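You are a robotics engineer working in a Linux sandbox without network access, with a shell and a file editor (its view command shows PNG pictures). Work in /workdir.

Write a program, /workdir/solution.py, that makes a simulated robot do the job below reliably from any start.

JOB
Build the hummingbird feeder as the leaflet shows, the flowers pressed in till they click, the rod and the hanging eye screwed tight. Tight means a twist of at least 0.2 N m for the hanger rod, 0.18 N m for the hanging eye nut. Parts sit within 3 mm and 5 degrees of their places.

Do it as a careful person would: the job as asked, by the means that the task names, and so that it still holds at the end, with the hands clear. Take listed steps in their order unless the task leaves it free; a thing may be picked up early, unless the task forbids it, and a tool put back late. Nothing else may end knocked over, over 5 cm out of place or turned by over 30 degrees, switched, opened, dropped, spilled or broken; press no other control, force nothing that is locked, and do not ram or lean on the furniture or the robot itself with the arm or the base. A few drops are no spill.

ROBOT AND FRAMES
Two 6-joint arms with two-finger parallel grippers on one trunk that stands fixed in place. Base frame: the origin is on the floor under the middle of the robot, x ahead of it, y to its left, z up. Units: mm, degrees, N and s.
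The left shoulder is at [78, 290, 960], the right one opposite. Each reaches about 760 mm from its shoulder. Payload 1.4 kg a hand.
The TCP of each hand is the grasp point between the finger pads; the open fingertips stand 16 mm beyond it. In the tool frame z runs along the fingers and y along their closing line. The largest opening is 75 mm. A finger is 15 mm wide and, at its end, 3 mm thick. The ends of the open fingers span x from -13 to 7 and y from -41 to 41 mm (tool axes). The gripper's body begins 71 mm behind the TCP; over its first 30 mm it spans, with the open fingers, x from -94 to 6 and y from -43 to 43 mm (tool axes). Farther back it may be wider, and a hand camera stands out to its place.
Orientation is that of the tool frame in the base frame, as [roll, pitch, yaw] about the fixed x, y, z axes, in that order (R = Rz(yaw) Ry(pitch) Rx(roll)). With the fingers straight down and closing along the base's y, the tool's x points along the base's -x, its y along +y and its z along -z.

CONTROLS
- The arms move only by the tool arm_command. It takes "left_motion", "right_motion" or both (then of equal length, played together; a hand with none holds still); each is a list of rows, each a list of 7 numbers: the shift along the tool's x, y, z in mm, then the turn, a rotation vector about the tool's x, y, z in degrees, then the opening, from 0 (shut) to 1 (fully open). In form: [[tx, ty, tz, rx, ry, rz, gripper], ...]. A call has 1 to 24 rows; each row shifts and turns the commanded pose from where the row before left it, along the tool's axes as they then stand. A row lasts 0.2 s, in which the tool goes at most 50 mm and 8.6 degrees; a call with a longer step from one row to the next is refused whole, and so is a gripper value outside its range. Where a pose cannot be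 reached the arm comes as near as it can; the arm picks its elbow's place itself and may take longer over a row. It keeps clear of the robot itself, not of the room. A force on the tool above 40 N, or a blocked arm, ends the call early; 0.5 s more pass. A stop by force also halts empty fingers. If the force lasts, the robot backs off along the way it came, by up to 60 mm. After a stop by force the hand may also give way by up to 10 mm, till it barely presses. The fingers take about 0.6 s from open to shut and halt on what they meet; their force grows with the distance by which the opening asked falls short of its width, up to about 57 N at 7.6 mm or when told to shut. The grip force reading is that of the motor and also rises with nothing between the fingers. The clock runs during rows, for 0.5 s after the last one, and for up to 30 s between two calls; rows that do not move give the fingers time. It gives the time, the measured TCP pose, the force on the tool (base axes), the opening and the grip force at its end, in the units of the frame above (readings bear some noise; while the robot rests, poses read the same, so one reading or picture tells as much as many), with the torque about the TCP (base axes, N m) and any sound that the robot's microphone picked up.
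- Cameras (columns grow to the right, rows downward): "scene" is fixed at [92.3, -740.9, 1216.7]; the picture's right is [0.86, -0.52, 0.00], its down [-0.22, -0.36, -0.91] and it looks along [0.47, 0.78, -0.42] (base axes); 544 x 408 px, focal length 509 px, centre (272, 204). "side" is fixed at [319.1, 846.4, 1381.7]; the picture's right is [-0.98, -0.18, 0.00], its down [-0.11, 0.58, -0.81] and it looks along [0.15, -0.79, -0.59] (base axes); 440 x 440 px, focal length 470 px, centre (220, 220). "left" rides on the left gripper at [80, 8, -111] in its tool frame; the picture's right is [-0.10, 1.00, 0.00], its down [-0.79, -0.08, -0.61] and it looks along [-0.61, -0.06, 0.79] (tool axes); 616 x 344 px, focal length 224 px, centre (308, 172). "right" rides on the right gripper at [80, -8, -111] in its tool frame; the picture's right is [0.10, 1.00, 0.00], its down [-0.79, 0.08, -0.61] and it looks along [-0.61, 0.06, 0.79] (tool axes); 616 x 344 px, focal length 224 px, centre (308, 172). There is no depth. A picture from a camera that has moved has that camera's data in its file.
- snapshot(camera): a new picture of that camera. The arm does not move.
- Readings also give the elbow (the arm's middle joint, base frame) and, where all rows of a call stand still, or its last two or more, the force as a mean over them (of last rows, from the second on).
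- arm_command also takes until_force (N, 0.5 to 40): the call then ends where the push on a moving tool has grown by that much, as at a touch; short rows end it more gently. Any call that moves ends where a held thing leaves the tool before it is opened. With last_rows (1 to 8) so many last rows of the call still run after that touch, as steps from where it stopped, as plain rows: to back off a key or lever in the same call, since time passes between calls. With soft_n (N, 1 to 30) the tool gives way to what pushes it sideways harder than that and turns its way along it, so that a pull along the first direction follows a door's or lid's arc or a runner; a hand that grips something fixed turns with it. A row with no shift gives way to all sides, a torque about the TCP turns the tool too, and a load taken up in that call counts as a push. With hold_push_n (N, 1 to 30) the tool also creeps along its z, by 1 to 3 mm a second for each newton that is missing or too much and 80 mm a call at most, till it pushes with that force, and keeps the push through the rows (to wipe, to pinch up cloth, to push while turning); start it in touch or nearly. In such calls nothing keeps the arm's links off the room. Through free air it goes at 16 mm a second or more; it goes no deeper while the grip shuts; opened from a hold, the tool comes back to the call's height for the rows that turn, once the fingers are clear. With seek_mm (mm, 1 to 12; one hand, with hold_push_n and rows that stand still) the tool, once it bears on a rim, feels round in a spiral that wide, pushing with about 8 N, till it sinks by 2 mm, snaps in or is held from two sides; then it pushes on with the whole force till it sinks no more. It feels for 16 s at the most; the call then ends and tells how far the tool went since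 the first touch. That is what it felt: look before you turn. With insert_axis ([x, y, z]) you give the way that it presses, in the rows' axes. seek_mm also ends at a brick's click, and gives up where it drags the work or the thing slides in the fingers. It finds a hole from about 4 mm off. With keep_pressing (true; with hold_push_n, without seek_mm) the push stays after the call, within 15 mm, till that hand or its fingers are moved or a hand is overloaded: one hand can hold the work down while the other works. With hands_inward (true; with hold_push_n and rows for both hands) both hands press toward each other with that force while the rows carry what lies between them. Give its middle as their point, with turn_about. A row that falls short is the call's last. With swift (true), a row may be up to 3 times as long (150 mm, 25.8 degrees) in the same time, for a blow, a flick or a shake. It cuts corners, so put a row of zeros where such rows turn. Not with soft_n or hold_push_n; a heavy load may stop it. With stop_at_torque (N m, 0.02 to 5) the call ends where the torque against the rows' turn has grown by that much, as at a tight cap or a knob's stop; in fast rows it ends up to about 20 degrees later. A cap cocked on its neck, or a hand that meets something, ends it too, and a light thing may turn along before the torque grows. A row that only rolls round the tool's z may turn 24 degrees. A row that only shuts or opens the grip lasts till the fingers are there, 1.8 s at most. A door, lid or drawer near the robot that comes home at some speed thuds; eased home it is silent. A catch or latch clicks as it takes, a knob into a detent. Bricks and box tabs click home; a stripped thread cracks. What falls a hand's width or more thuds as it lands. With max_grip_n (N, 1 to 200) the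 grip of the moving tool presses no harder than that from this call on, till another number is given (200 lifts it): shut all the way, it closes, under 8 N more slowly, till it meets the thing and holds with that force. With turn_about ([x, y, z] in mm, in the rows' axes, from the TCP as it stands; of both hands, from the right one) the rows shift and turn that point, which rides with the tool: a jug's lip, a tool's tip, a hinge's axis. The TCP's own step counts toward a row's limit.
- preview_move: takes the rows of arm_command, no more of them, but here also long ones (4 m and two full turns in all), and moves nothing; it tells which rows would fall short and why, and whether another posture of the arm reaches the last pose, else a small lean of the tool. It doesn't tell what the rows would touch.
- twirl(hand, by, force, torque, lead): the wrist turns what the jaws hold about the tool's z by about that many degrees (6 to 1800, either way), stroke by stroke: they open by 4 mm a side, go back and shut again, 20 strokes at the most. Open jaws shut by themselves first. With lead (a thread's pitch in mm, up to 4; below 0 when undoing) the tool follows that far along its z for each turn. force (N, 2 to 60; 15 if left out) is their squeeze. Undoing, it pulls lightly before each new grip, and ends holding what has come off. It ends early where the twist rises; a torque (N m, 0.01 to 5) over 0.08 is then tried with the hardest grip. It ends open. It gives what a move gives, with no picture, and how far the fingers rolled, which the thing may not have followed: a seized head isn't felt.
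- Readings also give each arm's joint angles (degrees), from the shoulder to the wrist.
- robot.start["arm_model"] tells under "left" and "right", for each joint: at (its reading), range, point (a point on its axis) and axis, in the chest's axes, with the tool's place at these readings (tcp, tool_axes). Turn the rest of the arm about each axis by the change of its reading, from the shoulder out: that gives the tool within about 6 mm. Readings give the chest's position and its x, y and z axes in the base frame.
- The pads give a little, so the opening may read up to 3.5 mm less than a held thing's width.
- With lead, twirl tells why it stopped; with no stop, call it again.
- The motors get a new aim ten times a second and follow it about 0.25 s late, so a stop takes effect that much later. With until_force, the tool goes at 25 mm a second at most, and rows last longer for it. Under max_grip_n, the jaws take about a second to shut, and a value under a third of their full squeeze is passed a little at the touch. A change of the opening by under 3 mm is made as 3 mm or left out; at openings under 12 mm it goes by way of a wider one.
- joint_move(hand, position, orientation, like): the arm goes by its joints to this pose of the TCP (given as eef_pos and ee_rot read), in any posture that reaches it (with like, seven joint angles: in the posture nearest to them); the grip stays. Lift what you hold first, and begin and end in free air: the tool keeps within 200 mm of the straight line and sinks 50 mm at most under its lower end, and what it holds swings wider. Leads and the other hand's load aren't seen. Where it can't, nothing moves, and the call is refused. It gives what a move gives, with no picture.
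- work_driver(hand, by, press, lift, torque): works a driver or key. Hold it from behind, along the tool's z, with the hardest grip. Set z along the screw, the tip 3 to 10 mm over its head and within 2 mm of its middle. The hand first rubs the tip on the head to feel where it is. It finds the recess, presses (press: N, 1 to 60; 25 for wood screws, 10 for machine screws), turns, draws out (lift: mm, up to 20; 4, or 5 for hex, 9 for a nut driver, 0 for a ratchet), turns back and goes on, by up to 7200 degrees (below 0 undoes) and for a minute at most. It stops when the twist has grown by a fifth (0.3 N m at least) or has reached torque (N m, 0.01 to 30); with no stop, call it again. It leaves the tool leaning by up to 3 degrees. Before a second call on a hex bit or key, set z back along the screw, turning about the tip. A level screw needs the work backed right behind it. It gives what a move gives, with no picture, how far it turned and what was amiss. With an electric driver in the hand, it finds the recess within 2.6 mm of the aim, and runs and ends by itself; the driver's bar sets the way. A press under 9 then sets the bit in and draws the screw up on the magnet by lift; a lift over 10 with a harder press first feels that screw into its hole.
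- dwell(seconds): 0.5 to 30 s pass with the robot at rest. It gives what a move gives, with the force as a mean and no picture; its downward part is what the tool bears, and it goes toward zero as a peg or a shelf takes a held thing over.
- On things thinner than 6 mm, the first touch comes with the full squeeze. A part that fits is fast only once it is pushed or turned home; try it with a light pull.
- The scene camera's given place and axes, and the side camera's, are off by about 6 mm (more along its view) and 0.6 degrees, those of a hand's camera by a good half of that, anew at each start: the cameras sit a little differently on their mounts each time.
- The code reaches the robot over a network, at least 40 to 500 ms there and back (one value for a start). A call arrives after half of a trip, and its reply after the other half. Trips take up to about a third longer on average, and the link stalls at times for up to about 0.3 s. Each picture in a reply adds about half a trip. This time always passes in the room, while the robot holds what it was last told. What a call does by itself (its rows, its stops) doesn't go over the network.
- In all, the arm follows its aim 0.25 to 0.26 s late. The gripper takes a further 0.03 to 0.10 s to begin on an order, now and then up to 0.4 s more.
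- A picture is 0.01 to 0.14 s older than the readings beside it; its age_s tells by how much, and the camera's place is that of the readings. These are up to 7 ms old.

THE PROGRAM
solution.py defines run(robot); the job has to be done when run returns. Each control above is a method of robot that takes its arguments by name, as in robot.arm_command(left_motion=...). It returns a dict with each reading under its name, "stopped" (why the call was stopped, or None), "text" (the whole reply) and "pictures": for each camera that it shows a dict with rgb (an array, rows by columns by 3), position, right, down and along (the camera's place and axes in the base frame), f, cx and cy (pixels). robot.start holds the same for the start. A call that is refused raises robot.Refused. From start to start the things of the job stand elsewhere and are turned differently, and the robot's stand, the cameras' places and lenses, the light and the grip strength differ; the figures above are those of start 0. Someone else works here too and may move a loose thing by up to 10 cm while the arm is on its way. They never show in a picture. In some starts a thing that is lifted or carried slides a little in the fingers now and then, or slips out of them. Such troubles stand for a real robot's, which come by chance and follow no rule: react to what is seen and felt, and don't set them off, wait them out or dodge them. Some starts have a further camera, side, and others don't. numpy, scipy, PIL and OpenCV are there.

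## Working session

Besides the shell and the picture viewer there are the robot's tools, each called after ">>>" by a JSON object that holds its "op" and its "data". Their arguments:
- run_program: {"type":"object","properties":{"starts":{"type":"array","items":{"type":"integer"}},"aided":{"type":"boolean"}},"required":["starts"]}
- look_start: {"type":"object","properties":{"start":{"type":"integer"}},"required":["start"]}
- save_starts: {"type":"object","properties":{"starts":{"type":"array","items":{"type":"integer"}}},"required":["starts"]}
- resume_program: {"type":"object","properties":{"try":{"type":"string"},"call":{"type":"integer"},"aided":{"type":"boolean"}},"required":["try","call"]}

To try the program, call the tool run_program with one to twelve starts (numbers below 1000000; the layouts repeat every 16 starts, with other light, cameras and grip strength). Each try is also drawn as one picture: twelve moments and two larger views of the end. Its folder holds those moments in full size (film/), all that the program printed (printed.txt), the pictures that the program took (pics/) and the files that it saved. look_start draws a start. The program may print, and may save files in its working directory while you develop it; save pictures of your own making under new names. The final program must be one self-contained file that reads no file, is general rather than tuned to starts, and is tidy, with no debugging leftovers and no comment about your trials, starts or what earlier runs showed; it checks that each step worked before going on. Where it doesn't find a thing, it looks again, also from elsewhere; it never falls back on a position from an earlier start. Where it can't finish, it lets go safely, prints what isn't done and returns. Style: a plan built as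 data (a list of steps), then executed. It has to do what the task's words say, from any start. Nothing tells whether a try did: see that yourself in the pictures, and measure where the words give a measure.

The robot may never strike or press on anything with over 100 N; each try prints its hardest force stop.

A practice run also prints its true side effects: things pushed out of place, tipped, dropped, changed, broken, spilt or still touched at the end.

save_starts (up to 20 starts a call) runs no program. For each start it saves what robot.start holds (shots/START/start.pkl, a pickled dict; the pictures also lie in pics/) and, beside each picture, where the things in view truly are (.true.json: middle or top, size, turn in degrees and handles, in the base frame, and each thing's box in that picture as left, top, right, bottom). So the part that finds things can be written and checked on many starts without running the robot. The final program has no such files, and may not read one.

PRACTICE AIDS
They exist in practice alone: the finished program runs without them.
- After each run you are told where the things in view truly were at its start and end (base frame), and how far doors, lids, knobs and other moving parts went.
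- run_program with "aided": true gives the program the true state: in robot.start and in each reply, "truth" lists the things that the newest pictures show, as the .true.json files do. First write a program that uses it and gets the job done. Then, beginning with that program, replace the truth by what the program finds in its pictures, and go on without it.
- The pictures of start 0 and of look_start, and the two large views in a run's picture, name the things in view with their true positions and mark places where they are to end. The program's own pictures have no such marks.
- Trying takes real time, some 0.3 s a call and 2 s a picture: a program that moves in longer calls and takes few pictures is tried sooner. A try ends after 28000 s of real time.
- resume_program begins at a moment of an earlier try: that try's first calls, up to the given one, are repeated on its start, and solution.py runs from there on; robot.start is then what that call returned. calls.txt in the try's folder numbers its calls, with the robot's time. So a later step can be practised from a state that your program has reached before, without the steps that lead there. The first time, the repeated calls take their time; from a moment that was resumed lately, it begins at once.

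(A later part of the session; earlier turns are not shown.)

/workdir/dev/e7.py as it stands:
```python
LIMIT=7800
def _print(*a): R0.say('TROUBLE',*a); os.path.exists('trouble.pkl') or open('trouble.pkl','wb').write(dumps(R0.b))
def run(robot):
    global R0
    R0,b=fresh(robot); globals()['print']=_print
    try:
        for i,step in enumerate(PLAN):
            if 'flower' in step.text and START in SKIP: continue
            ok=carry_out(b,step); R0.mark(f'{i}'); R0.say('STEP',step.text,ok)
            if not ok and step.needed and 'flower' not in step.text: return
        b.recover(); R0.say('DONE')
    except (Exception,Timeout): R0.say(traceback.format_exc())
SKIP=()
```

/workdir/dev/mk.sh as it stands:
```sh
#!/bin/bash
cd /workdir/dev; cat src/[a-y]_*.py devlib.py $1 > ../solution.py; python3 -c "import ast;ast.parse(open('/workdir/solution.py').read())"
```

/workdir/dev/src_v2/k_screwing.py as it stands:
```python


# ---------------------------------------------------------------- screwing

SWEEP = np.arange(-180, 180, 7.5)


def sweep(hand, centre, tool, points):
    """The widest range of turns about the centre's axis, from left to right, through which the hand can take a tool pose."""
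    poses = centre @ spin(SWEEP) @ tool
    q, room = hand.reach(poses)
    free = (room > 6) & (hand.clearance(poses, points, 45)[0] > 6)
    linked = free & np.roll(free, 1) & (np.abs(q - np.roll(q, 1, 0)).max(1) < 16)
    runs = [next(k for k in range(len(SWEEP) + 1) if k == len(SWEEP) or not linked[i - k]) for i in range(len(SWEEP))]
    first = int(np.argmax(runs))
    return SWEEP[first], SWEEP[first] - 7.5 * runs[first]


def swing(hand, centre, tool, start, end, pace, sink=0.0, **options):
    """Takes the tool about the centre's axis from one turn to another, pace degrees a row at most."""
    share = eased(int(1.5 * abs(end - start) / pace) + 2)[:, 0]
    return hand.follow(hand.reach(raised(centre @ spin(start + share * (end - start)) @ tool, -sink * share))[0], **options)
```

```bash
cd /workdir/dev; cat src/k_screwing.py src/l_plan.py; cat devlib.py
```

```text
# ---------------------------------------------------------------- screwing

PITCH = 1.2
TIGHT = 0.35
SWEEP = np.arange(-180, 180, 7.5)
KNOBS = {'rod': Hold(78, 23.4, 60, 4, 57), 'nut': Hold(8, 26, 1.5, 6, 57)}

# A hand holds a part with this tool pose, in the frame of the screw's axis, and turns it from start to end.
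Stroke = namedtuple('Stroke', 'hand tool start end place')


def sweep(hand, axis, tool, points, width):
    """For each turn in SWEEP, how far the hand can take the tool pose clockwise about the axis from there."""
    poses = axis @ spin(SWEEP) @ tool
    q, room = hand.reach(poses)
    free = (room > 5) & (hand.clearance(poses, points, width)[0] > 2)
    linked = free & np.roll(free, 1) & (np.abs(q - np.roll(q, 1, 0)).max(1) < 16)
    return 7.5 * np.array([next(k for k in range(len(SWEEP)) if k == 30 or not linked[i - k]) for i in range(len(SWEEP))])


def swing(hand, axis, tool, start, end, pace, push=0.0):
    """Takes the tool about the axis from one turn to another, pace degrees a row at most; if asked, pushing down meanwhile."""
    turns = start + np.r_[0, eased(int(1.5 * abs(end - start) / pace) + 2)[:, 0]] * (end - start)
    if not hand.follow(hand.reach(axis @ spin(turns) @ tool)[0], free=not push, push=push):
        raise Trouble('the %s arm was stopped in its stroke' % hand.side)


def bear_down(hand, *pushes):
    hand.queue([hand.slack + hand.lead_for(hand.q, push) for push in pushes])


class Builder(Fitter):
    """Screws the threaded parts on. Pushing down on them keeps the basin from turning along."""

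    def axis(self, part):
        """An upright frame on the screw's axis, at the foot of the part."""
        height = KNOBS[part.kind].height
        return frame(put(part.pose, height * UP) - height * UP)

    def start_thread(self, hand, mount):
        """Gives the held part its first turn. Returns whether it then withstands a light pull."""
        part = mount.part
        axis = frame(mount.pose(mount.height)[:3, 3])
        tool = inv(axis) @ hand.pose
        span = sweep(hand, axis, tool, hand.obstacles(), hand.width)[len(SWEEP) // 2]
        bear_down(hand, 2, 4)
        swing(hand, axis, tool, 0, -span, 14, push=4.0)
        hand.send([hand.slack] * 2)
        self.measure(hand, part)
        pose, before = hand.pose, mount.height
        hand.line(raised(pose, 15), speed=40, free=False)
        self.basin.loosen([2, 2, 4, 1, 1, 4])
        self.measure(hand, part)
        holds = mount.height < min(before + 4.5, mount.seat.mouth + 2)
        self.trace('pull', span, 'before', before, 'after', mount.height, 'rose', hand.pose[2, 3] - pose[2, 3], holds, true=part.kind)
        if holds:
            hand.line(raised(pose, -1), speed=40, free=False)
            self.basin.loosen([2, 2, 4, 1, 1, 4])
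        self.basin.level = False
        return holds

    def screw_on(self, name):
        """Starts a threaded part on its thread."""
        hand, mount = self.fetch(self.parts[name], [Mount(self.parts[name])])
        self.insert(hand, mount, self.start_thread)
        if not self.release(hand, mount) and not (mount.part.sure and mount.tilt < 10):
            raise Trouble('the %s does not stay on its thread' % name)
        self.fasten(mount)

    def best_stroke(self, part):
        """The longest stroke that either hand can make, steep ones preferred."""
        hold, axis, others, options = KNOBS[part.kind], self.axis(part), self.left.obstacles(skip=[part], arms=False), []
        pitches = np.arange(0, 61, 7.5)
        for hand in self.hands:
            for pitch, tool in zip(pitches, grips(hold, pitches)[0]):
                spans = sweep(hand, axis, tool, others, hold.width + 16)
                start = SWEEP[spans.argmax()]
                options.append((spans.max() - 1.5 * abs(pitch - 5), Stroke(hand, tool, start, start - spans.max(), part.place)))
        stroke = max(options, key=lambda option: option[0])[1]
        self.trace('stroke', stroke.hand.side, angle(stroke.tool[:3, 2], -UP), stroke.start, stroke.end)
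        if stroke.start - stroke.end < 30:
            raise Trouble('no hand can turn the %s' % part.kind)
        return stroke

    def get_ready(self, part, stroke):
        """Keeps to the stroke while the build stays where it was planned; else takes a hand to the start of a new one."""
        if stroke and norm((part.place - stroke.place)[:2]) < 10:
            return stroke
        if stroke:
            stroke.hand.withdraw()
        stroke = self.best_stroke(part)
        hand, poses = stroke.hand, self.axis(part) @ spin(np.linspace(stroke.start, stroke.end, 6)) @ stroke.tool
        hand.grip = (KNOBS[part.kind].width + 16) / OPEN
        self.watch(hand, part.place, *poses)
        self.move(hand, hand.outside(poses[0]))
        self.measure(hand, part)
        return stroke

    def regrip(self, stroke, part):
        """Grips the part at the start of the stroke. Returns its axis."""
        axis = self.axis(part)
        self.close_in(stroke.hand, axis @ spin(stroke.start) @ stroke.tool, 2.5)
        if not self.pinch(stroke.hand, KNOBS[part.kind]):
            self.trace('missed', stroke.hand.width)
            raise Trouble('the fingers missed the %s' % part.kind)
        return axis

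    def swing_back(self, stroke, mount, axis, end, push):
        """Lets go at the end of a stroke, returns to its start and looks. Returns how far the build has turned along."""
        hand, part, ring = stroke.hand, mount.part, self.built()[0]
        bear_down(hand, 0.6 * push, 0.3 * push, -0.5, -0.5)
        hand.set_fingers(hand.width + 17)
        swing(hand, axis, stroke.tool, end, stroke.start, 24)
        pictures = [eye.picture() for eye in (hand, self.other(hand))]
        along = self.world.turn_to_fit(max(pictures, key=lambda picture: self.world.outline(picture, ring, 8)[1]), ring)
        self.basin.put_at(self.basin.local @ spin(along))
        self.basin.loosen([1.5, 1.5, 0, 0, 0, 2])
        sunk = np.clip(mount.height, 0, (stroke.start - end) / 360 * PITCH)
        part.put_at(raised(part.local, -sunk) @ spin(end - stroke.start - along))
        part.loosen([0, 0, 0.6, 0, 0, 8 * bool(part.shape.symmetry)])
        seen = [self.study(picture, [*self.built(), part]) for picture in pictures]
        self.trace('seen', [''.join(mark.kind[:2] for mark in marks) for marks in seen], quiet=True)
        if not any(seen):
            self.measure(hand, part)
        return abs(along)

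    def run_down(self, stroke, mount):
        """Makes one quick stroke. Returns whether the part is near its seat, or turns the whole build along."""
        hand, axis = stroke.hand, self.regrip(stroke, mount.part)
        bear_down(hand, 4, 8)
        swing(hand, axis, stroke.tool, stroke.start, stroke.end, 18, 8.0)
        twist = hand.twist
        along = self.swing_back(stroke, mount, axis, stroke.end, 8.0)
        self.trace('stroked', mount.height, 'along', along, 'twist', twist, self.basin.place, true=mount.part.kind)
        return mount.height < 1.2 or along > 15

    def wrench(self, stroke, mount):
        """Makes one stroke leg by leg, pushing the harder the more twist is felt. Returns the twist reached."""
        hand, axis, push, felt = stroke.hand, self.regrip(stroke, mount.part), 14.0, [0.0]
        ends = np.linspace(stroke.start, stroke.end, max(4, int((stroke.start - stroke.end) / 30)) + 1)
        for start, end in zip(ends, ends[1:]):
            push = min(push + 5 * (felt[-1] > 0.18), hand.most_push(), 32)
            bear_down(hand, *([5, 10, push] if len(felt) == 1 else [push]))
            swing(hand, axis, stroke.tool, start, end, 12, push)
            felt.append(hand.twist)
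            self.trace('leg', push, felt[-1], hand.reading[hand.side + '_contact_force'], hand.most_push())
            if np.mean(felt[-2:]) > TIGHT:
                break
        along = self.swing_back(stroke, mount, axis, end, push)
        self.trace('wrenched', mount.height, 'along', along, self.basin.place, true=mount.part.kind)
        return np.mean(felt[-2:])

    def tighten(self, name):
        """Turns a started part stroke by stroke until it sits on its seat and takes a firm twist."""
        mount, stroke, near, turned, twists = Mount(self.parts[name]), None, False, 0, [0.0, 0.0]
        while turned < 14 * 360:
            stroke = self.get_ready(mount.part, stroke)
            turned += stroke.start - stroke.end
            if not near:
                near = self.run_down(stroke, mount)
                continue
            twists.append(self.wrench(stroke, mount))
            if mount.height < 3 and (twists[-1] > TIGHT or min(twists[-3:]) > 0.7 * TIGHT):
                stroke.hand.withdraw()
                return
        raise Trouble('the %s does not get tight' % name)

    def recover(self):
        """Sets down what the hands hold and takes them clear, as far as that works."""
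        for hand in self.hands:
            with suppress(Trouble, self.robot.Refused):
                if hand.held:
                    self.put_away(hand)
                hand.queue([hand.slack])
                hand.set_fingers(hand.width + 14)
                hand.withdraw()
        for hand in self.hands:
            with suppress(Trouble, self.robot.Refused):
                self.stand_aside(hand)


# ---------------------------------------------------------------- the plan

# A step that is not needed only makes the later ones easier.
Step = namedtuple('Step', 'text action arguments needed', defaults=[(), True])
PLAN = [Step('look over the table', Builder.survey, needed=False),
        Step('find the basin', Builder.locate_build),
        Step('put the cover on the basin', Builder.fit, ['cover']),
        Step('make room around the feeder', Builder.clear_space, needed=False),
        Step('put the perch ring on the cover', Builder.fit, ['ring']),
        Step('bring the feeder within easy reach', Builder.carry_build, needed=False),
        *[Step('press in flower %d' % number, Builder.click_in) for number in (1, 2, 3, 4)],
        Step('start the hanger rod on its thread', Builder.screw_on, ['rod']),
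        Step('screw the hanger rod tight', Builder.tighten, ['rod']),
        Step('slide the rain roof onto the rod', Builder.fit, ['roof']),
        Step('slide the ant moat onto the rod', Builder.fit, ['cup']),
        Step('start the hanging eye on its thread', Builder.screw_on, ['nut']),
        Step('screw the hanging eye tight', Builder.tighten, ['nut'])]
TRIES = 4


def carry_out(builder, step):
    """Tries a step, and again after whatever went wrong. Returns whether it worked."""
    for attempt in range(TRIES):
        try:
            if attempt and builder.basin.known:
                builder.locate_build()
            step.action(builder, *step.arguments)
            return True
        except (Trouble, builder.robot.Refused) as trouble:
            print('Could not %s: %s.' % (step.text, trouble))
            builder.recover()
    return False


def run(robot):
    builder = Builder(robot)
    for index, step in enumerate(PLAN):
        if not carry_out(builder, step) and step.needed:
            print('Not done: %s.' % '; '.join(step.text for step in PLAN[index:] if step.needed))
            return
    builder.recover()
    print('The feeder is built.')
import pickle, time, os
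np.set_printoptions(precision=1,suppress=True,linewidth=200)
NAME={'basin':'nectar basin','cover':'feeder cover','ring':'perch ring','roof':'feeder rain roof','cup':'ant moat cup','rod':'hanger rod','nut':'hanging eye nut','flower':'flower port'}
import sys,io,traceback
START=int(os.getcwd().split('start')[-1].split('_')[0]) if 'start' in os.getcwd() else 0
T0=time.time(); LIMIT=7200
class _P(pickle.Pickler):
    def persistent_id(s,o):
        if isinstance(o,Rec): return 'robot'
        if isinstance(o,type) and o.__name__ in globals() and globals()[o.__name__] is o and o.__module__==Rec.__module__: return o.__name__
class _U(pickle.Unpickler):
    def persistent_load(s,i): return s.robot if i=='robot' else globals()[i]
def dumps(o):
    f=io.BytesIO(); _P(f).dump(o); return f.getvalue()
def loads(b,robot=None):
    u=_U(io.BytesIO(b)); u.robot=robot; return u.load()
class Rec:
    def __init__(s,robot,n=0): s.robot=robot; s.start=robot.start; s.Refused=robot.Refused; s.n=n; s.b=None; s.t=robot.start.get('time',0); s.truth=None; s.f=open('log.pkl','wb'); s.txt=open('log.txt','w'); s.w(('start',0,None,{k:v for k,v in robot.start.items()},None))
    def w(s,x): pickle.dump(x,s.f); s.f.flush()
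    def say(s,*a): s.txt.write(' '.join(map(str,(f'[{s.n} {s.t:.0f}]',*a)))+'\n'); s.txt.flush()
    def __getattr__(s,k):
        def call(**kw):
            if time.time()-T0>LIMIT: raise Timeout()
            pre=dumps(s.b) if k=='snapshot' and s.b and kw['camera']!='scene' else None
            r=getattr(s.robot,k)(**kw); s.n+=1; s.t=r.get('time',s.t); s.truth=r.get('truth',s.truth); s.w((k,s.n,kw,r,pre))
            if r.get('stopped'): s.say('STOPPED',r['stopped'])
            for l in r['text'].split('\n'):
                if 'sound' in l or 'heard' in l: s.say('SOUND',l)
            return r
        return call
    def mark(s,name): open(f'ck_{name}.pkl','wb').write(pickle.dumps((s.n,dumps(s.b)))); s.say('CHECKPOINT',name,'real',round(time.time()-T0),'cpu',round(time.process_time()))
    def true(s,*kinds,fresh=True):
        if fresh: s.snapshot(camera='scene')
        b=[np.array(t['centre']) for t in s.truth if t['name']==NAME['basin']]; o=[]
        for t in s.truth:
            for k in kinds:
                if t['name']==NAME[k]:
                    d=np.array(t['centre'])-(b[0]*[1,1,0]+[0,0,744] if b and k!='basin' else 0)
                    if k!='flower' or norm(d[:2])<70: o.append(f"{k} {d.astype(int).tolist()} yaw {t['yaw']:.0f} tilt {t['tilt']}")
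        return ' | '.join(o)
def resume(robot,path):
    n,b=pickle.load(open(path,'rb')); R=Rec(robot,n); R.b=loads(b,R); return R,R.b
def fresh(robot):
    R=Rec(robot); R.b=Builder(R); return R,R.b
def fmt(x): return np.round(x,1).tolist() if isinstance(x,np.ndarray) else round(float(x),2) if isinstance(x,(float,np.floating)) else x
def _tr(s,*a,quiet=False,true=None):
    R=s.robot
    if true and R.truth: a+=('TRUE',R.true(true,'basin',*(['ring'] if true in THREADED else [])))
    R.say('      .' if quiet else '   ',*map(fmt,a))
Looker.trace=Hand.trace=_tr
def rel(b,p):
    d=inv(b.basin.pose)@p.pose; return np.round(np.r_[d[:3,3],angle(d[:3,2],UP),heading(p.pose[:3,0])],1).tolist()
class Timeout(BaseException): pass
def attempt(R,b,name,f,*a,tries=3):
    for k in range(tries):
        try:
            r=f(*a); R.mark(name); return r
        except Trouble as e:
            R.say('TROUBLE',name,e); os.path.exists('trouble.pkl') or open('trouble.pkl','wb').write(dumps(b))
            try: b.recover()
            except Trouble as e: R.say('TROUBLE in recover',e)
    raise Trouble('gave up '+name)
```

```bash
cd /workdir/dev; sed -i 's/^SKIP=()/SKIP=(1,2,5,9,12,15)/; s/^LIMIT=7800/LIMIT=6600/' e7.py; ./mk.sh e7.py; tail -5 ../solution.py
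```

```text
            ok=carry_out(b,step); R0.mark(f'{i}'); R0.say('STEP',step.text,ok)
            if not ok and step.needed and 'flower' not in step.text: return
        b.recover(); R0.say('DONE')
    except (Exception,Timeout): R0.say(traceback.format_exc())
SKIP=(1,2,5,9,12,15)
```

>>> {"op": "run_program", "data": {"starts": [0,1,2,3,4,5,6,7,9,11,12,15], "aided": true}}

```text
start 0: the program ran to its end; ended at 1117 s after 671 calls; force stops 0; side effects: feeder rod is still touched; picture: runs/016_start0/film.png
truly, at the start (base frame, mm): nectar basin middle [568.0, 35.0, 778.0], turned 52.0 degrees; feeder cover middle [452.0, 370.0, 758.0], turned -79.0 degrees; perch ring middle [481.0, -180.0, 752.0], turned -101.0 degrees; feeder rain roof middle [623.0, 322.0, 766.0], turned -89.0 degrees; ant moat cup middle [431.0, 82.0, 758.0], turned -99.0 degrees; hanger rod middle [523.0, -319.0, 813.0], turned -89.0 degrees; hanging eye nut middle [393.0, -324.0, 756.0], turned 82.0 degrees; flower port middle [397.0, 155.0, 756.0], turned 115.0 degrees; flower port middle [393.0, -7.0, 756.0], turned -157.0 degrees; flower port middle [358.0, 48.0, 747.0], turned -88.0 degrees; flower port middle [652.0, 209.0, 756.0], turned -156.0 degrees; feeder parts board middle [547.0, 71.0, 744.0], turned -89.0 degrees
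truly, at the end (base frame, mm): nectar basin middle [447.0, 369.0, 789.0], turned 86.0 degrees; feeder cover middle [446.0, 368.0, 798.0], turned -75.0 degrees; perch ring middle [446.0, 369.0, 802.0], turned -75.0 degrees; feeder rain roof middle [623.0, 323.0, 766.0], turned -89.0 degrees; ant moat cup middle [497.0, 16.0, 758.0], turned -98.0 degrees; hanger rod middle [446.0, 368.0, 888.0], turned -127.0 degrees; hanging eye nut middle [393.0, -324.0, 756.0], turned 82.0 degrees; flower port middle [489.0, 380.0, 797.0], turned 135.0 degrees; flower port middle [458.0, 326.0, 796.0], turned -117.0 degrees; flower port middle [404.0, 357.0, 796.0], turned -16.0 degrees; flower port middle [435.0, 411.0, 797.0], turned 158.0 degrees; feeder parts board middle [547.0, 71.0, 744.0], turned -89.0 degrees

start 1: the program ran to its end; ended at 839 s after 498 calls; force stops 0; side effects: none; picture: runs/016_start1/film.png
truly, at the start (base frame, mm): nectar basin middle [437.0, 224.0, 778.0], turned -90.0 degrees; feeder cover middle [409.0, 525.0, 758.0], turned -80.0 degrees; perch ring middle [412.0, 40.0, 752.0], turned 97.0 degrees; feeder rain roof middle [625.0, 478.0, 766.0], turned 94.0 degrees; ant moat cup middle [595.0, 78.0, 758.0], turned -19.0 degrees; hanger rod middle [465.0, -166.0, 813.0], turned -90.0 degrees; hanging eye nut middle [533.0, -198.0, 756.0], turned -107.0 degrees; flower port middle [600.0, 199.0, 756.0], turned 43.0 degrees; flower port middle [312.0, 304.0, 747.0], turned -179.0 degrees; flower port middle [552.0, 320.0, 756.0], turned 24.0 degrees; flower port middle [639.0, 263.0, 756.0], turned 163.0 degrees; feeder parts board middle [497.0, 224.0, 744.0], turned -90.0 degrees
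truly, at the end (base frame, mm): nectar basin middle [422.0, 228.0, 778.0], turned 62.0 degrees; feeder cover middle [422.0, 228.0, 787.0], turned 32.0 degrees; perch ring middle [422.0, 228.0, 791.0], turned -57.0 degrees; feeder rain roof middle [423.0, 228.0, 881.0], turned -107.0 degrees; ant moat cup middle [423.0, 229.0, 917.0], turned 172.0 degrees; hanger rod middle [422.0, 228.0, 870.0], turned 87.0 degrees; hanging eye nut middle [422.0, 228.0, 950.0], turned 40.0 degrees; flower port middle [600.0, 199.0, 756.0], turned 43.0 degrees; flower port middle [312.0, 304.0, 747.0], turned -179.0 degrees; flower port middle [552.0, 320.0, 756.0], turned 24.0 degrees; flower port middle [639.0, 263.0, 756.0], turned 163.0 degrees; feeder parts board middle [497.0, 224.0, 744.0], turned -90.0 degrees
truly, parts that move: meter cupboard door turns from 0 (shut) to 105 (open) degrees: 0 at the start, 0 to 0 on the way, 0 at the end

start 2: the program ran to its end; ended at 729 s after 413 calls; force stops 0; side effects: none; picture: runs/016_start2/film.png
truly, at the start (base frame, mm): nectar basin middle [476.0, 197.0, 778.0], turned -156.0 degrees; feeder cover middle [450.0, 481.0, 758.0], turned -79.0 degrees; perch ring middle [559.0, -58.0, 752.0], turned -170.0 degrees; feeder rain roof middle [621.0, 432.0, 766.0], turned -89.0 degrees; ant moat cup middle [406.0, 5.0, 758.0], turned 55.0 degrees; hanger rod middle [517.0, -209.0, 813.0], turned -89.0 degrees; hanging eye nut middle [398.0, -214.0, 756.0], turned -170.0 degrees; flower port middle [354.0, 240.0, 747.0], turned -33.0 degrees; flower port middle [357.0, 145.0, 747.0], turned 89.0 degrees; flower port middle [646.0, 307.0, 756.0], turned -170.0 degrees; flower port middle [600.0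, 190.0, 756.0], turned 50.0 degrees; feeder parts board middle [543.0, 182.0, 744.0], turned -89.0 degrees
truly, at the end (base frame, mm): nectar basin middle [476.0, 198.0, 778.0], turned 114.0 degrees; feeder cover middle [475.0, 198.0, 787.0], turned 149.0 degrees; perch ring middle [475.0, 197.0, 791.0], turned 149.0 degrees; feeder rain roof middle [476.0, 198.0, 881.0], turned -97.0 degrees; ant moat cup middle [476.0, 198.0, 917.0], turned 91.0 degrees; hanger rod middle [476.0, 198.0, 870.0], turned -155.0 degrees; hanging eye nut middle [409.0, 466.0, 763.0], turned 0.0 degrees; flower port middle [354.0, 240.0, 747.0], turned -33.0 degrees; flower port middle [357.0, 145.0, 747.0], turned 89.0 degrees; flower port middle [646.0, 307.0, 756.0], turned -170.0 degrees; flower port middle [600.0, 190.0, 756.0], turned 50.0 degrees
truly, parts that move: meter cupboard door turns from 0 (shut) to 105 (open) degrees: 0 at the start, 0 to 0 on the way, 0 at the end

start 3: the program ran to its end; ended at 1194 s after 758 calls; force stops 0; side effects: feeder rod is still touched; picture: runs/016_start3/film.png
truly, at the start (base frame, mm): nectar basin middle [475.0, 63.0, 778.0], turned 177.0 degrees; feeder cover middle [448.0, 320.0, 758.0], turned -80.0 degrees; perch ring middle [468.0, -230.0, 752.0], turned -102.0 degrees; feeder rain roof middle [657.0, 137.0, 766.0], turned 72.0 degrees; ant moat cup middle [621.0, -136.0, 758.0], turned 76.0 degrees; hanger rod middle [508.0, -370.0, 813.0], turned -90.0 degrees; hanging eye nut middle [375.0, -401.0, 756.0], turned 124.0 degrees; flower port middle [355.0, 175.0, 743.0], turned -131.0 degrees; flower port middle [380.0, -62.0, 756.0], turned 59.0 degrees; flower port middle [468.0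, 200.0, 756.0], turned -90.0 degrees; flower port middle [675.0, 1.0, 756.0], turned -12.0 degrees; feeder parts board middle [538.0, 20.0, 744.0], turned -90.0 degrees
truly, at the end (base frame, mm): nectar basin middle [454.0, 331.0, 778.0], turned -170.0 degrees; feeder cover middle [454.0, 331.0, 787.0], turned -110.0 degrees; perch ring middle [454.0, 330.0, 791.0], turned -20.0 degrees; feeder rain roof middle [657.0, 137.0, 766.0], turned 72.0 degrees; ant moat cup middle [621.0, -136.0, 758.0], turned 76.0 degrees; hanger rod middle [454.0, 331.0, 871.0], turned 168.0 degrees; hanging eye nut middle [375.0, -400.0, 756.0], turned 124.0 degrees; flower port middle [469.0, 372.0, 786.0], turned -51.0 degrees; flower port middle [412.0, 346.0, 786.0], turned 131.0 degrees; flower port middle [495.0, 316.0, 786.0], turned -53.0 degrees; flower port middle [438.0, 289.0, 786.0], turned 9.0 degrees; feeder parts board middle [538.0, 20.0, 744.0], turned -90.0 degrees

start 4: the program ran to its end; ended at 1032 s after 636 calls; force stops 0; side effects: none; picture: runs/016_start4/film.png
truly, at the start (base frame, mm): nectar basin middle [478.0, 170.0, 778.0], turned -90.0 degrees; feeder cover middle [448.0, 470.0, 758.0], turned -80.0 degrees; perch ring middle [430.0, -46.0, 752.0], turned -19.0 degrees; feeder rain roof middle [660.0, 364.0, 766.0], turned 128.0 degrees; ant moat cup middle [620.0, 45.0, 758.0], turned 103.0 degrees; hanger rod middle [508.0, -220.0, 813.0], turned -90.0 degrees; hanging eye nut middle [536.0, -270.0, 747.0], turned 136.0 degrees; flower port middle [635.0, 189.0, 756.0], turned 5.0 degrees; flower port middle [358.0, 98.0, 747.0], turned 104.0 degrees; flower port middle [377.0, 278.0, 756.0], turned -4.0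 degrees; flower port middle [468.0, 290.0, 756.0], turned -90.0 degrees
truly, at the end (base frame, mm): nectar basin middle [476.0, 184.0, 778.0], turned -179.0 degrees; feeder cover middle [476.0, 184.0, 787.0], turned 148.0 degrees; perch ring middle [476.0, 184.0, 791.0], turned -122.0 degrees; feeder rain roof middle [476.0, 184.0, 881.0], turned 104.0 degrees; ant moat cup middle [476.0, 184.0, 917.0], turned 92.0 degrees; hanger rod middle [476.0, 184.0, 870.0], turned -155.0 degrees; hanging eye nut middle [536.0, -270.0, 747.0], turned 136.0 degrees; flower port middle [453.0, 147.0, 786.0], turned -110.0 degrees; flower port middle [513.0, 161.0, 786.0], turned 88.0 degrees; flower port middle [499.0, 222.0, 786.0], turned -74.0 degrees; flower port middle [438.0, 207.0, 786.0], turned 45.0 degrees; feeder parts board middle [538.0, 170.0, 744.0], turned -90.0 degrees

start 5: the program ran to its end; ended at 809 s after 349 calls; force stops 0; side effects: feeder rod on the floor; picture: runs/016_start5/film.png
truly, at the start (base frame, mm): nectar basin middle [428.0, 220.0, 778.0], turned -90.0 degrees; feeder cover middle [360.0, 494.0, 758.0], turned 52.0 degrees; perch ring middle [533.0, -19.0, 752.0], turned 32.0 degrees; feeder rain roof middle [568.0, 470.0, 766.0], turned -90.0 degrees; ant moat cup middle [312.0, 81.0, 757.0], turned 31.0 degrees; hanger rod middle [458.0, -170.0, 813.0], turned -90.0 degrees; hanging eye nut middle [554.0, -168.0, 756.0], turned 161.0 degrees; flower port middle [328.0, 219.0, 756.0], turned 157.0 degrees; flower port middle [612.0, 219.0, 756.0], turned 77.0 degrees; flower port middle [541.0, 320.0, 756.0], turned 27.0 degrees; flower port middle [332.0, 316.0, 756.0], turned 68.0 degrees; feeder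 parts board middle [488.0, 220.0, 744.0], turned -90.0 degrees
truly, at the end (base frame, mm): nectar basin middle [427.0, 220.0, 778.0], turned -90.0 degrees; feeder cover middle [427.0, 220.0, 787.0], turned 2.0 degrees; perch ring middle [428.0, 221.0, 791.0], turned 92.0 degrees; feeder rain roof middle [568.0, 470.0, 766.0], turned -90.0 degrees; ant moat cup middle [312.0, 81.0, 757.0], turned 31.0 degrees; hanger rod middle [-144.0, 428.0, 12.0], turned 82.0 degrees; hanging eye nut middle [554.0, -168.0, 756.0], turned 161.0 degrees; flower port middle [328.0, 219.0, 756.0], turned 157.0 degrees; flower port middle [612.0, 219.0, 756.0], turned 77.0 degrees; flower port middle [541.0, 320.0, 756.0], turned 27.0 degrees; flower port middle [332.0, 316.0, 756.0], turned 68.0 degrees; feeder parts board middle [488.0, 220.0, 744.0], turned -90.0 degrees
truly, parts that move: meter cupboard door turns from 0 (shut) to 105 (open) degrees: 0 at the start, 0 to 0 on the way, 0 at the end

start 6: the program ran to its end; ended at 1233 s after 889 calls; force stops 0; side effects: feeder rod is still touched; picture: runs/016_start6/film.png
truly, at the start (base frame, mm): nectar basin middle [555.0, 68.0, 778.0], turned 138.0 degrees; feeder cover middle [461.0, 381.0, 758.0], turned -80.0 degrees; perch ring middle [564.0, -163.0, 752.0], turned 89.0 degrees; feeder rain roof middle [718.0, 303.0, 766.0], turned 5.0 degrees; ant moat cup middle [390.0, 11.0, 758.0], turned -57.0 degrees; hanger rod middle [515.0, -310.0, 813.0], turned -90.0 degrees; hanging eye nut middle [441.0, -94.0, 756.0], turned 74.0 degrees; flower port middle [431.0, 81.0, 756.0], turned -11.0 degrees; flower port middle [522.0, 253.0, 756.0], turned 178.0 degrees; flower port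 middle [480.0, 261.0, 756.0], turned -90.0 degrees; flower port middle [586.0, 310.0, 756.0], turned -153.0 degrees
truly, at the end (base frame, mm): nectar basin middle [446.0, 375.0, 778.0], turned 73.0 degrees; feeder cover middle [446.0, 374.0, 787.0], turned -163.0 degrees; perch ring middle [446.0, 375.0, 791.0], turned 17.0 degrees; feeder rain roof middle [718.0, 303.0, 766.0], turned 5.0 degrees; ant moat cup middle [390.0, 11.0, 758.0], turned -57.0 degrees; hanger rod middle [446.0, 375.0, 870.0], turned -119.0 degrees; hanging eye nut middle [441.0, -94.0, 756.0], turned 74.0 degrees; flower port middle [495.0, -11.0, 756.0], turned 163.0 degrees; flower port middle [433.0, 416.0, 786.0], turned 121.0 degrees; flower port middle [459.0, 332.0, 786.0], turned -120.0 degrees; flower port middle [488.0, 388.0, 786.0], turned 69.0 degrees; feeder parts board middle [548.0, 80.0, 744.0], turned -90.0 degrees

start 7: the program ran to its end; ended at 1357 s after 761 calls; force stops 0; side effects: none; picture: runs/016_start7/film.png
truly, at the start (base frame, mm): nectar basin middle [478.0, 73.0, 778.0], turned -89.0 degrees; feeder cover middle [412.0, 358.0, 758.0], turned -11.0 degrees; perch ring middle [474.0, -177.0, 752.0], turned -101.0 degrees; feeder rain roof middle [672.0, 272.0, 766.0], turned 147.0 degrees; ant moat cup middle [589.0, 18.0, 758.0], turned -79.0 degrees; hanger rod middle [517.0, -316.0, 813.0], turned -89.0 degrees; hanging eye nut middle [407.0, -364.0, 747.0], turned 131.0 degrees; flower port middle [382.0, 131.0, 756.0], turned 79.0 degrees; flower port middle [590.0, 77.0, 756.0], turned -174.0 degrees; flower port middle [449.0, 158.0, 752.0], turned -69.0 degrees; flower port middle [486.0, -33.0, 756.0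], turned 108.0 degrees; feeder parts board middle [538.0, 74.0, 744.0], turned -89.0 degrees
truly, at the end (base frame, mm): nectar basin middle [384.0, 371.0, 778.0], turned -143.0 degrees; feeder cover middle [384.0, 371.0, 787.0], turned -115.0 degrees; perch ring middle [383.0, 371.0, 791.0], turned -115.0 degrees; feeder rain roof middle [384.0, 371.0, 881.0], turned 170.0 degrees; ant moat cup middle [384.0, 371.0, 917.0], turned -63.0 degrees; hanger rod middle [384.0, 371.0, 870.0], turned -106.0 degrees; hanging eye nut middle [384.0, 371.0, 956.0], turned 77.0 degrees; flower port middle [365.0, 331.0, 786.0], turned 8.0 degrees; flower port middle [344.0, 390.0, 786.0], turned 169.0 degrees; flower port middle [424.0, 352.0, 786.0], turned -25.0 degrees; flower port middle [402.0, 411.0, 786.0], turned 32.0 degrees; feeder parts board middle [538.0, 74.0, 744.0], turned -89.0 degrees
truly, parts that move: meter cupboard door turns from 0 (shut) to 105 (open) degrees: 0 at the start, 0 to 0 on the way, 0 at the end

start 9: the program ran to its end; ended at 640 s after 394 calls; force stops 0; side effects: none; picture: runs/016_start9/film.png
truly, at the start (base frame, mm): nectar basin middle [486.0, 74.0, 778.0], turned -90.0 degrees; feeder cover middle [456.0, 374.0, 758.0], turned -80.0 degrees; perch ring middle [476.0, -176.0, 752.0], turned -102.0 degrees; feeder rain roof middle [706.0, 252.0, 766.0], turned 31.0 degrees; ant moat cup middle [452.0, -29.0, 758.0], turned 1.0 degrees; hanger rod middle [516.0, -316.0, 813.0], turned -90.0 degrees; hanging eye nut middle [590.0, -339.0, 756.0], turned 153.0 degrees; flower port middle [382.0, 92.0, 756.0], turned -108.0 degrees; flower port middle [363.0, 238.0, 747.0], turned -78.0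 degrees; flower port middle [553.0, 259.0, 756.0], turned -124.0 degrees; flower port middle [666.0, -39.0, 756.0], turned 67.0 degrees; feeder parts board middle [546.0, 74.0, 744.0], turned -90.0 degrees
truly, at the end (base frame, mm): nectar basin middle [442.0, 365.0, 778.0], turned 33.0 degrees; feeder cover middle [442.0, 365.0, 787.0], turned 18.0 degrees; perch ring middle [442.0, 365.0, 791.0], turned 18.0 degrees; feeder rain roof middle [461.0, -166.0, 766.0], turned -12.0 degrees; ant moat cup middle [452.0, -29.0, 758.0], turned 1.0 degrees; hanger rod middle [442.0, 365.0, 870.0], turned 70.0 degrees; hanging eye nut middle [590.0, -339.0, 756.0], turned 153.0 degrees; flower port middle [382.0, 92.0, 756.0], turned -108.0 degrees; flower port middle [363.0, 238.0, 747.0], turned -78.0 degrees; flower port middle [553.0, 259.0, 756.0], turned -124.0 degrees; flower port middle [666.0, -39.0, 756.0], turned 67.0 degrees
truly, parts that move: meter cupboard door turns from 0 (shut) to 105 (open) degrees: 0 at the start, 0 to 0 on the way, 0 at the end

start 11: the program ran to its end; ended at 1043 s after 715 calls; force stops 2, the hardest at 43 N; side effects: none; picture: runs/016_start11/film.png
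truly, at the start (base frame, mm): nectar basin middle [491.0, 180.0, 778.0], turned -99.0 degrees; feeder cover middle [441.0, 445.0, 758.0], turned -79.0 degrees; perch ring middle [602.0, -55.0, 752.0], turned -57.0 degrees; feeder rain roof middle [611.0, 397.0, 766.0], turned -89.0 degrees; ant moat cup middle [433.0, -67.0, 758.0], turned -6.0 degrees; hanger rod middle [511.0, -244.0, 813.0], turned -89.0 degrees; hanging eye nut middle [396.0, -260.0, 756.0], turned -9.0 degrees; flower port middle [611.0, 180.0, 756.0], turned 119.0 degrees; flower port middle [382.0, 229.0, 756.0], turned 1.0 degrees; flower port middle [616.0, 280.0, 756.0], turned -161.0 degrees; flower port middle [357.0, -43.0, 744.0], turned -159.0 degrees; feeder parts board middle [535.0, 146.0, 744.0], turned -89.0 degrees
truly, at the end (base frame, mm): nectar basin middle [456.0, 164.0, 778.0], turned -152.0 degrees; feeder cover middle [456.0, 165.0, 787.0], turned 161.0 degrees; perch ring middle [455.0, 164.0, 791.0], turned -109.0 degrees; feeder rain roof middle [456.0, 164.0, 881.0], turned -117.0 degrees; ant moat cup middle [456.0, 165.0, 917.0], turned 27.0 degrees; hanger rod middle [456.0, 164.0, 870.0], turned -99.0 degrees; hanging eye nut middle [397.0, -261.0, 763.0], turned -54.0 degrees; flower port middle [442.0, 123.0, 786.0], turned 40.0 degrees; flower port middle [470.0, 206.0, 786.0], turned -66.0 degrees; flower port middle [497.0, 150.0, 786.0], turned 143.0 degrees; flower port middle [414.0, 179.0, 786.0], turned -18.0 degrees; feeder parts board middle [535.0, 146.0, 744.0], turned -89.0 degrees
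truly, parts that move: meter cupboard door turns from 0 (shut) to 105 (open) degrees: 0 at the start, 0 to 0 on the way, 0 at the end

start 12: the program ran to its end; ended at 869 s after 530 calls; force stops 0; side effects: none; picture: runs/016_start12/film.png
truly, at the start (base frame, mm): nectar basin middle [474.0, 179.0, 778.0], turned -91.0 degrees; feeder cover middle [451.0, 480.0, 758.0], turned -81.0 degrees; perch ring middle [459.0, -70.0, 752.0], turned -103.0 degrees; feeder rain roof middle [720.0, 426.0, 765.0], turned -141.0 degrees; ant moat cup middle [620.0, 33.0, 758.0], turned 75.0 degrees; hanger rod middle [496.0, -211.0, 813.0], turned -91.0 degrees; hanging eye nut middle [483.0, 85.0, 756.0], turned -169.0 degrees; flower port middle [590.0, 224.0, 756.0], turned 154.0 degrees; flower port middle [360.0, 202.0, 747.0], turned 113.0 degrees; flower port middle [640.0, 295.0, 756.0], turned 102.0 degrees; flower port middle [518.0, 358.0, 756.0], turned 121.0 degrees
truly, at the end (base frame, mm): nectar basin middle [473.0, 153.0, 778.0], turned 139.0 degrees; feeder cover middle [472.0, 153.0, 787.0], turned 109.0 degrees; perch ring middle [472.0, 152.0, 791.0], turned 109.0 degrees; feeder rain roof middle [473.0, 153.0, 881.0], turned -159.0 degrees; ant moat cup middle [473.0, 153.0, 917.0], turned 84.0 degrees; hanger rod middle [473.0, 153.0, 870.0], turned 160.0 degrees; hanging eye nut middle [440.0, 512.0, 763.0], turned 120.0 degrees; flower port middle [590.0, 224.0, 756.0], turned 154.0 degrees; flower port middle [360.0, 202.0, 747.0], turned 113.0 degrees; flower port middle [640.0, 295.0, 756.0], turned 102.0 degrees; flower port middle [518.0, 358.0, 756.0], turned 121.0 degrees; feeder parts board middle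 [534.0, 178.0, 744.0], turned -91.0 degrees
truly, parts that move: meter cupboard door turns from 0 (shut) to 105 (open) degrees: 0 at the start, 0 to 0 on the way, 0 at the end

start 15: the program ran to its end; ended at 672 s after 403 calls; force stops 0; side effects: none; picture: runs/016_start15/film.png
truly, at the start (base frame, mm): nectar basin middle [518.0, 234.0, 778.0], turned 3.0 degrees; feeder cover middle [438.0, 505.0, 758.0], turned -78.0 degrees; perch ring middle [493.0, -49.0, 752.0], turned 1.0 degrees; feeder rain roof middle [681.0, 466.0, 766.0], turned 40.0 degrees; ant moat cup middle [500.0, 91.0, 758.0], turned -167.0 degrees; hanger rod middle [518.0, -183.0, 813.0], turned -88.0 degrees; hanging eye nut middle [354.0, -94.0, 743.0], turned -70.0 degrees; flower port middle [415.0, 194.0, 756.0], turned -19.0 degrees; flower port middle [631.0, 161.0, 756.0], turned -6.0 degrees; flower port middle [656.0, 333.0, 756.0], turned 177.0 degrees; flower port middle [585.0, 90.0, 756.0], turned -78.0 degrees; feeder parts board middle [537.0, 207.0, 744.0], turned -88.0 degrees
truly, at the end (base frame, mm): nectar basin middle [437.0, 510.0, 778.0], turned -42.0 degrees; feeder cover middle [438.0, 511.0, 787.0], turned -163.0 degrees; perch ring middle [437.0, 511.0, 791.0], turned 16.0 degrees; feeder rain roof middle [494.0, -51.0, 766.0], turned 14.0 degrees; ant moat cup middle [501.0, 99.0, 758.0], turned -164.0 degrees; hanger rod middle [437.0, 510.0, 870.0], turned -109.0 degrees; hanging eye nut middle [354.0, -94.0, 743.0], turned -70.0 degrees; flower port middle [415.0, 194.0, 756.0], turned -19.0 degrees; flower port middle [631.0, 161.0, 756.0], turned -6.0 degrees; flower port middle [656.0, 333.0, 756.0], turned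 177.0 degrees; flower port middle [585.0, 90.0, 756.0], turned -78.0 degrees; feeder parts board middle [537.0, 207.0, 744.0], turned -88.0 degrees
truly, parts that move: meter cupboard door turns from 0 (shut) to 105 (open) degrees: 0 at the start, 0 to 0 on the way, 0 at the end
```

```bash
cd /workdir/runs; for s in 0 1 2 3 4 5 6 7 9 11 12 15; do echo "== $s"; grep -E "TROUBLE|STEP|DONE|Error|Timeout|STOPPED" 016_start$s/log.txt | sed 's/STEP //' | cut -c1-130; grep CHECKPOINT 016_start$s/log.txt | tail -1; done
```

```text
== 0
[8 26] look over the table True
[10 31] find the basin True
[41 83] put the cover on the basin True
[41 83] make room around the feeder True
[80 150] put the perch ring on the cover True
[98 191] bring the feeder within easy reach True
[127 241] press in flower 1 True
[155 291] press in flower 2 True
[297 511] TROUBLE Could not press in flower 3: the flower does not go in.
[432 723] TROUBLE Could not press in flower 3: the flower does not go in.
[537 893] press in flower 3 True
[613 1013] press in flower 4 True
    ok=carry_out(b,step); R0.mark(f'{i}'); R0.say('STEP',step.text,ok)
    if time.time()-T0>LIMIT: raise Timeout()
<run_path>.Timeout
[613 1013] CHECKPOINT 9 real 6108 cpu 76
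== 1
[8 28] look over the table True
[10 34] find the basin True
[63 97] put the cover on the basin True
[63 97] make room around the feeder True
[94 142] put the perch ring on the cover True
[94 142] bring the feeder within easy reach True
[149 231] start the hanger rod on its thread True
[236 403] screw the hanger rod tight True
[269 447] slide the rain roof onto the rod True
[305 506] slide the ant moat onto the rod True
[380 616] start the hanging eye on its thread True
[493 827] screw the hanging eye tight True
[498 839] DONE
[493 827] CHECKPOINT 15 real 4901 cpu 87
== 2
[8 30] look over the table True
[10 33] find the basin True
[38 71] put the cover on the basin True
[38 71] make room around the feeder True
[67 113] put the perch ring on the cover True
[67 113] bring the feeder within easy reach True
[128 210] start the hanger rod on its thread True
[219 391] screw the hanger rod tight True
[252 438] slide the rain roof onto the rod True
[286 489] slide the ant moat onto the rod True
[326 568] TROUBLE Could not start the hanging eye on its thread: the nut is nowhere to be seen.
[382 677] TROUBLE Could not start the hanging eye on its thread: the nut is not where it was.
[395 698] TROUBLE Could not start the hanging eye on its thread: the nut is not where it was.
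[408 720] TROUBLE Could not start the hanging eye on its thread: the nut is not where it was.
[413 729] start the hanging eye on its thread False
[413 729] CHECKPOINT 14 real 3746 cpu 97
== 3
[8 25] look over the table True
[10 31] find the basin True
[51 92] put the cover on the basin True
[51 92] make room around the feeder True
[88 148] put the perch ring on the cover True
[105 183] bring the feeder within easy reach True
[180 281] press in flower 1 True
[192 310] TROUBLE Could not press in flower 2: the fingers missed the flower.
[242 388] press in flower 2 True
[358 530] press in flower 3 True
[538 778] TROUBLE Could not press in flower 4: the flower does not go in.
[570 846] TROUBLE Could not press in flower 4: the fingers missed the flower.
[619 922] press in flower 4 True
[675 1013] start the hanger rod on its thread True
    ok=carry_out(b,step); R0.mark(f'{i}'); R0.say('STEP',step.text,ok)
    if time.time()-T0>LIMIT: raise Timeout()
<run_path>.Timeout
[675 1013] CHECKPOINT 10 real 5446 cpu 97
== 4
[8 29] look over the table True
[10 32] find the basin True
[41 73] put the cover on the basin True
[41 73] make room around the feeder True
[72 118] put the perch ring on the cover True
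[72 118] bring the feeder within easy reach True
[112 173] press in flower 1 True
[156 231] press in flower 2 True
[189 279] press in flower 3 True
[243 356] press in flower 4 True
[310 464] start the hanger rod on its thread True
[412 664] screw the hanger rod tight True
[444 707] slide the rain roof onto the rod True
[510 814] slide the ant moat onto the rod True
[536 857] TROUBLE Could not start the hanging eye on its thread: the nut is nowhere to be seen.
[570 916] TROUBLE Could not start the hanging eye on its thread: the nut is nowhere to be seen.
[600 968] TROUBLE Could not start the hanging eye on its thread: the nut is nowhere to be seen.
[632 1023] TROUBLE Could not start the hanging eye on its thread: the nut is nowhere to be seen.
[636 1032] start the hanging eye on its thread False
[636 1032] CHECKPOINT 14 real 5237 cpu 129
== 5
[8 26] look over the table True
[10 30] find the basin True
[41 68] put the cover on the basin True
[41 68] make room around the feeder True
[70 111] put the perch ring on the cover True
[70 111] bring the feeder within easy reach True
[146 289] TROUBLE Could not start the hanger rod on its thread: the rod is nowhere to be seen.
[210 452] TROUBLE Could not start the hanger rod on its thread: the rod is nowhere to be seen.
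[279 648] TROUBLE Could not start the hanger rod on its thread: the rod is nowhere to be seen.
[345 799] TROUBLE Could not start the hanger rod on its thread: the rod is nowhere to be seen.
[349 808] start the hanger rod on its thread False
[349 808] CHECKPOINT 10 real 2910 cpu 290
== 6
[8 25] look over the table True
[10 28] find the basin True
[53 77] put the cover on the basin True
[53 77] make room around the feeder True
[93 130] put the perch ring on the cover True
[112 164] bring the feeder within easy reach True
[141 202] press in flower 1 True
[281 356] TROUBLE Could not press in flower 2: the flower does not go in.
[298 387] TROUBLE Could not press in flower 2: the flower is not where it was.
[319 427] TROUBLE Could not press in flower 2: the fingers missed the flower.
[370 492] press in flower 2 True
[390 524] TROUBLE Could not press in flower 3: the flower is not where it was.
[408 557] TROUBLE Could not press in flower 3: the fingers missed the flower.
[491 646] press in flower 3 True
[511 682] TROUBLE Could not press in flower 4: the flower is not where it was.
[560 750] STOPPED stopped in row 7 (left hand): the arm was blocked (hand on something outside); the commanded pose is now the mea
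[595 788] STOPPED stopped in row 6 (left hand): the arm was blocked (hand on something outside); the commanded pose is now the mea
[690 888] TROUBLE Could not press in flower 4: the flower does not go in.
[710 925] TROUBLE Could not press in flower 4: the flower is not where it was.
[722 948] TROUBLE Could not press in flower 4: the flower is not where it was.
[726 956] press in flower 4 False
[787 1039] start the hanger rod on its thread True
    ok=carry_out(b,step); R0.mark(f'{i}'); R0.say('STEP',step.text,ok)
    if time.time()-T0>LIMIT: raise Timeout()
<run_path>.Timeout
[787 1039] CHECKPOINT 10 real 5432 cpu 124
== 7
[8 24] look over the table True
[10 28] find the basin True
[58 97] put the cover on the basin True
[58 97] make room around the feeder True
[89 150] put the perch ring on the cover True
[107 187] bring the feeder within easy reach True
[142 237] press in flower 1 True
[195 323] press in flower 2 True
[227 375] press in flower 3 True
[276 464] press in flower 4 True
[327 550] start the hanger rod on its thread True
[437 792] screw the hanger rod tight True
[449 819] TROUBLE Could not slide the rain roof onto the rod: the fingers missed the roof.
[481 860] TROUBLE Could not slide the rain roof onto the rod: the roof is nowhere to be seen.
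[525 932] slide the rain roof onto the rod True
[561 989] TROUBLE Could not slide the ant moat onto the rod: the cup is not on its seat.
[620 1088] slide the ant moat onto the rod True
[653 1151] TROUBLE Could not start the hanging eye on its thread: the nut is nowhere to be seen.
[685 1214] TROUBLE Could not start the hanging eye on its thread: the nut is not where it was.
[696 1239] TROUBLE Could not start the hanging eye on its thread: the nut is not where it was.
[759 1345] start the hanging eye on its thread True
    ok=carry_out(b,step); R0.mark(f'{i}'); R0.say('STEP',step.text,ok)
    if time.time()-T0>LIMIT: raise Timeout()
<run_path>.Timeout
[759 1345] CHECKPOINT 14 real 6582 cpu 120
== 9
[8 24] look over the table True
[10 28] find the basin True
[48 73] put the cover on the basin True
[48 73] make room around the feeder True
[79 112] put the perch ring on the cover True
[97 142] bring the feeder within easy reach True
[156 219] start the hanger rod on its thread True
[262 411] screw the hanger rod tight True
[296 470] TROUBLE Could not slide the rain roof onto the rod: the basin is not where it was.
[325 520] TROUBLE Could not slide the rain roof onto the rod: the basin is not where it was.
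[354 569] TROUBLE Could not slide the rain roof onto the rod: the basin is not where it was.
[383 618] TROUBLE Could not slide the rain roof onto the rod: the basin is not where it was.
[394 640] slide the rain roof onto the rod False
[394 640] CHECKPOINT 12 real 3334 cpu 62
== 11
[8 30] look over the table True
[10 32] find the basin True
[49 80] put the cover on the basin True
[49 80] make room around the feeder True
[81 127] put the perch ring on the cover True
[81 127] bring the feeder within easy reach True
[116 176] press in flower 1 True
[183 263] STOPPED stopped in row 6 (left hand): the arm was blocked (hand on something outside); the commanded pose is now the mea
[206 288] STOPPED stopped in row 7 (left hand): the arm was blocked (hand on something outside); the commanded pose is now the mea
[209 291] STOPPED stopped in row 6 (left hand): the arm was blocked (hand on something outside); the commanded pose is now the mea
[244 328] STOPPED stopped in row 6 (left hand): the force on the tool passed its limit at 43 N (the readings are from after the st
[279 365] STOPPED stopped in row 6 (left hand): the force on the tool passed its limit at 42 N (the readings are from after the st
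[308 395] STOPPED stopped in row 6 (left hand): the arm was blocked (hand on something outside); the commanded pose is now the mea
[311 398] TROUBLE Could not press in flower 2: the flower does not go in.
[356 468] press in flower 2 True
[391 514] press in flower 3 True
[438 570] press in flower 4 True
[513 686] start the hanger rod on its thread True
[617 887] screw the hanger rod tight True
[655 937] slide the rain roof onto the rod True
[694 991] slide the ant moat onto the rod True
    ok=carry_out(b,step); R0.mark(f'{i}'); R0.say('STEP',step.text,ok)
    if time.time()-T0>LIMIT: raise Timeout()
<run_path>.Timeout
[694 991] CHECKPOINT 13 real 6406 cpu 104
== 12
[8 29] look over the table True
[10 31] find the basin True
[44 71] put the cover on the basin True
[44 71] make room around the feeder True
[71 106] put the perch ring on the cover True
[71 106] bring the feeder within easy reach True
[128 194] start the hanger rod on its thread True
[254 441] screw the hanger rod tight True
[306 524] slide the rain roof onto the rod True
[310 531] TROUBLE Could not slide the ant moat onto the rod: the cup is not where it was.
[409 656] slide the ant moat onto the rod True
[486 799] TROUBLE Could not start the hanging eye on its thread: the nut is not where it was.
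[499 820] TROUBLE Could not start the hanging eye on its thread: the nut is not where it was.
[512 840] TROUBLE Could not start the hanging eye on its thread: the nut is not where it was.
[525 860] TROUBLE Could not start the hanging eye on its thread: the nut is not where it was.
[530 869] start the hanging eye on its thread False
[530 869] CHECKPOINT 14 real 4774 cpu 113
== 15
[8 24] look over the table True
[10 26] find the basin True
[48 70] put the cover on the basin True
[48 70] make room around the feeder True
[77 111] put the perch ring on the cover True
[88 127] STOPPED stopped in row 1 (left hand): the held thing left the tool; the commanded pose is now the measured one
[88 127] TROUBLE Could not bring the feeder within easy reach: the basin slipped out.
[110 160] bring the feeder within easy reach True
[172 243] start the hanger rod on its thread True
[272 436] screw the hanger rod tight True
[301 490] STOPPED stopped in row 6 (left hand): the held thing left the tool; the commanded pose is now the measured one
[301 490] TROUBLE Could not slide the rain roof onto the rod: the roof slipped out.
[348 569] TROUBLE Could not slide the rain roof onto the rod: the basin is not where it was.
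[375 618] TROUBLE Could not slide the rain roof onto the rod: the basin is not where it was.
[398 662] STOPPED stopped in row 7 (left hand): the held thing left the tool; the commanded pose is now the measured one
[398 662] TROUBLE Could not slide the rain roof onto the rod: the roof slipped out.
[403 672] slide the rain roof onto the rod False
[403 672] CHECKPOINT 12 real 3627 cpu 62
```

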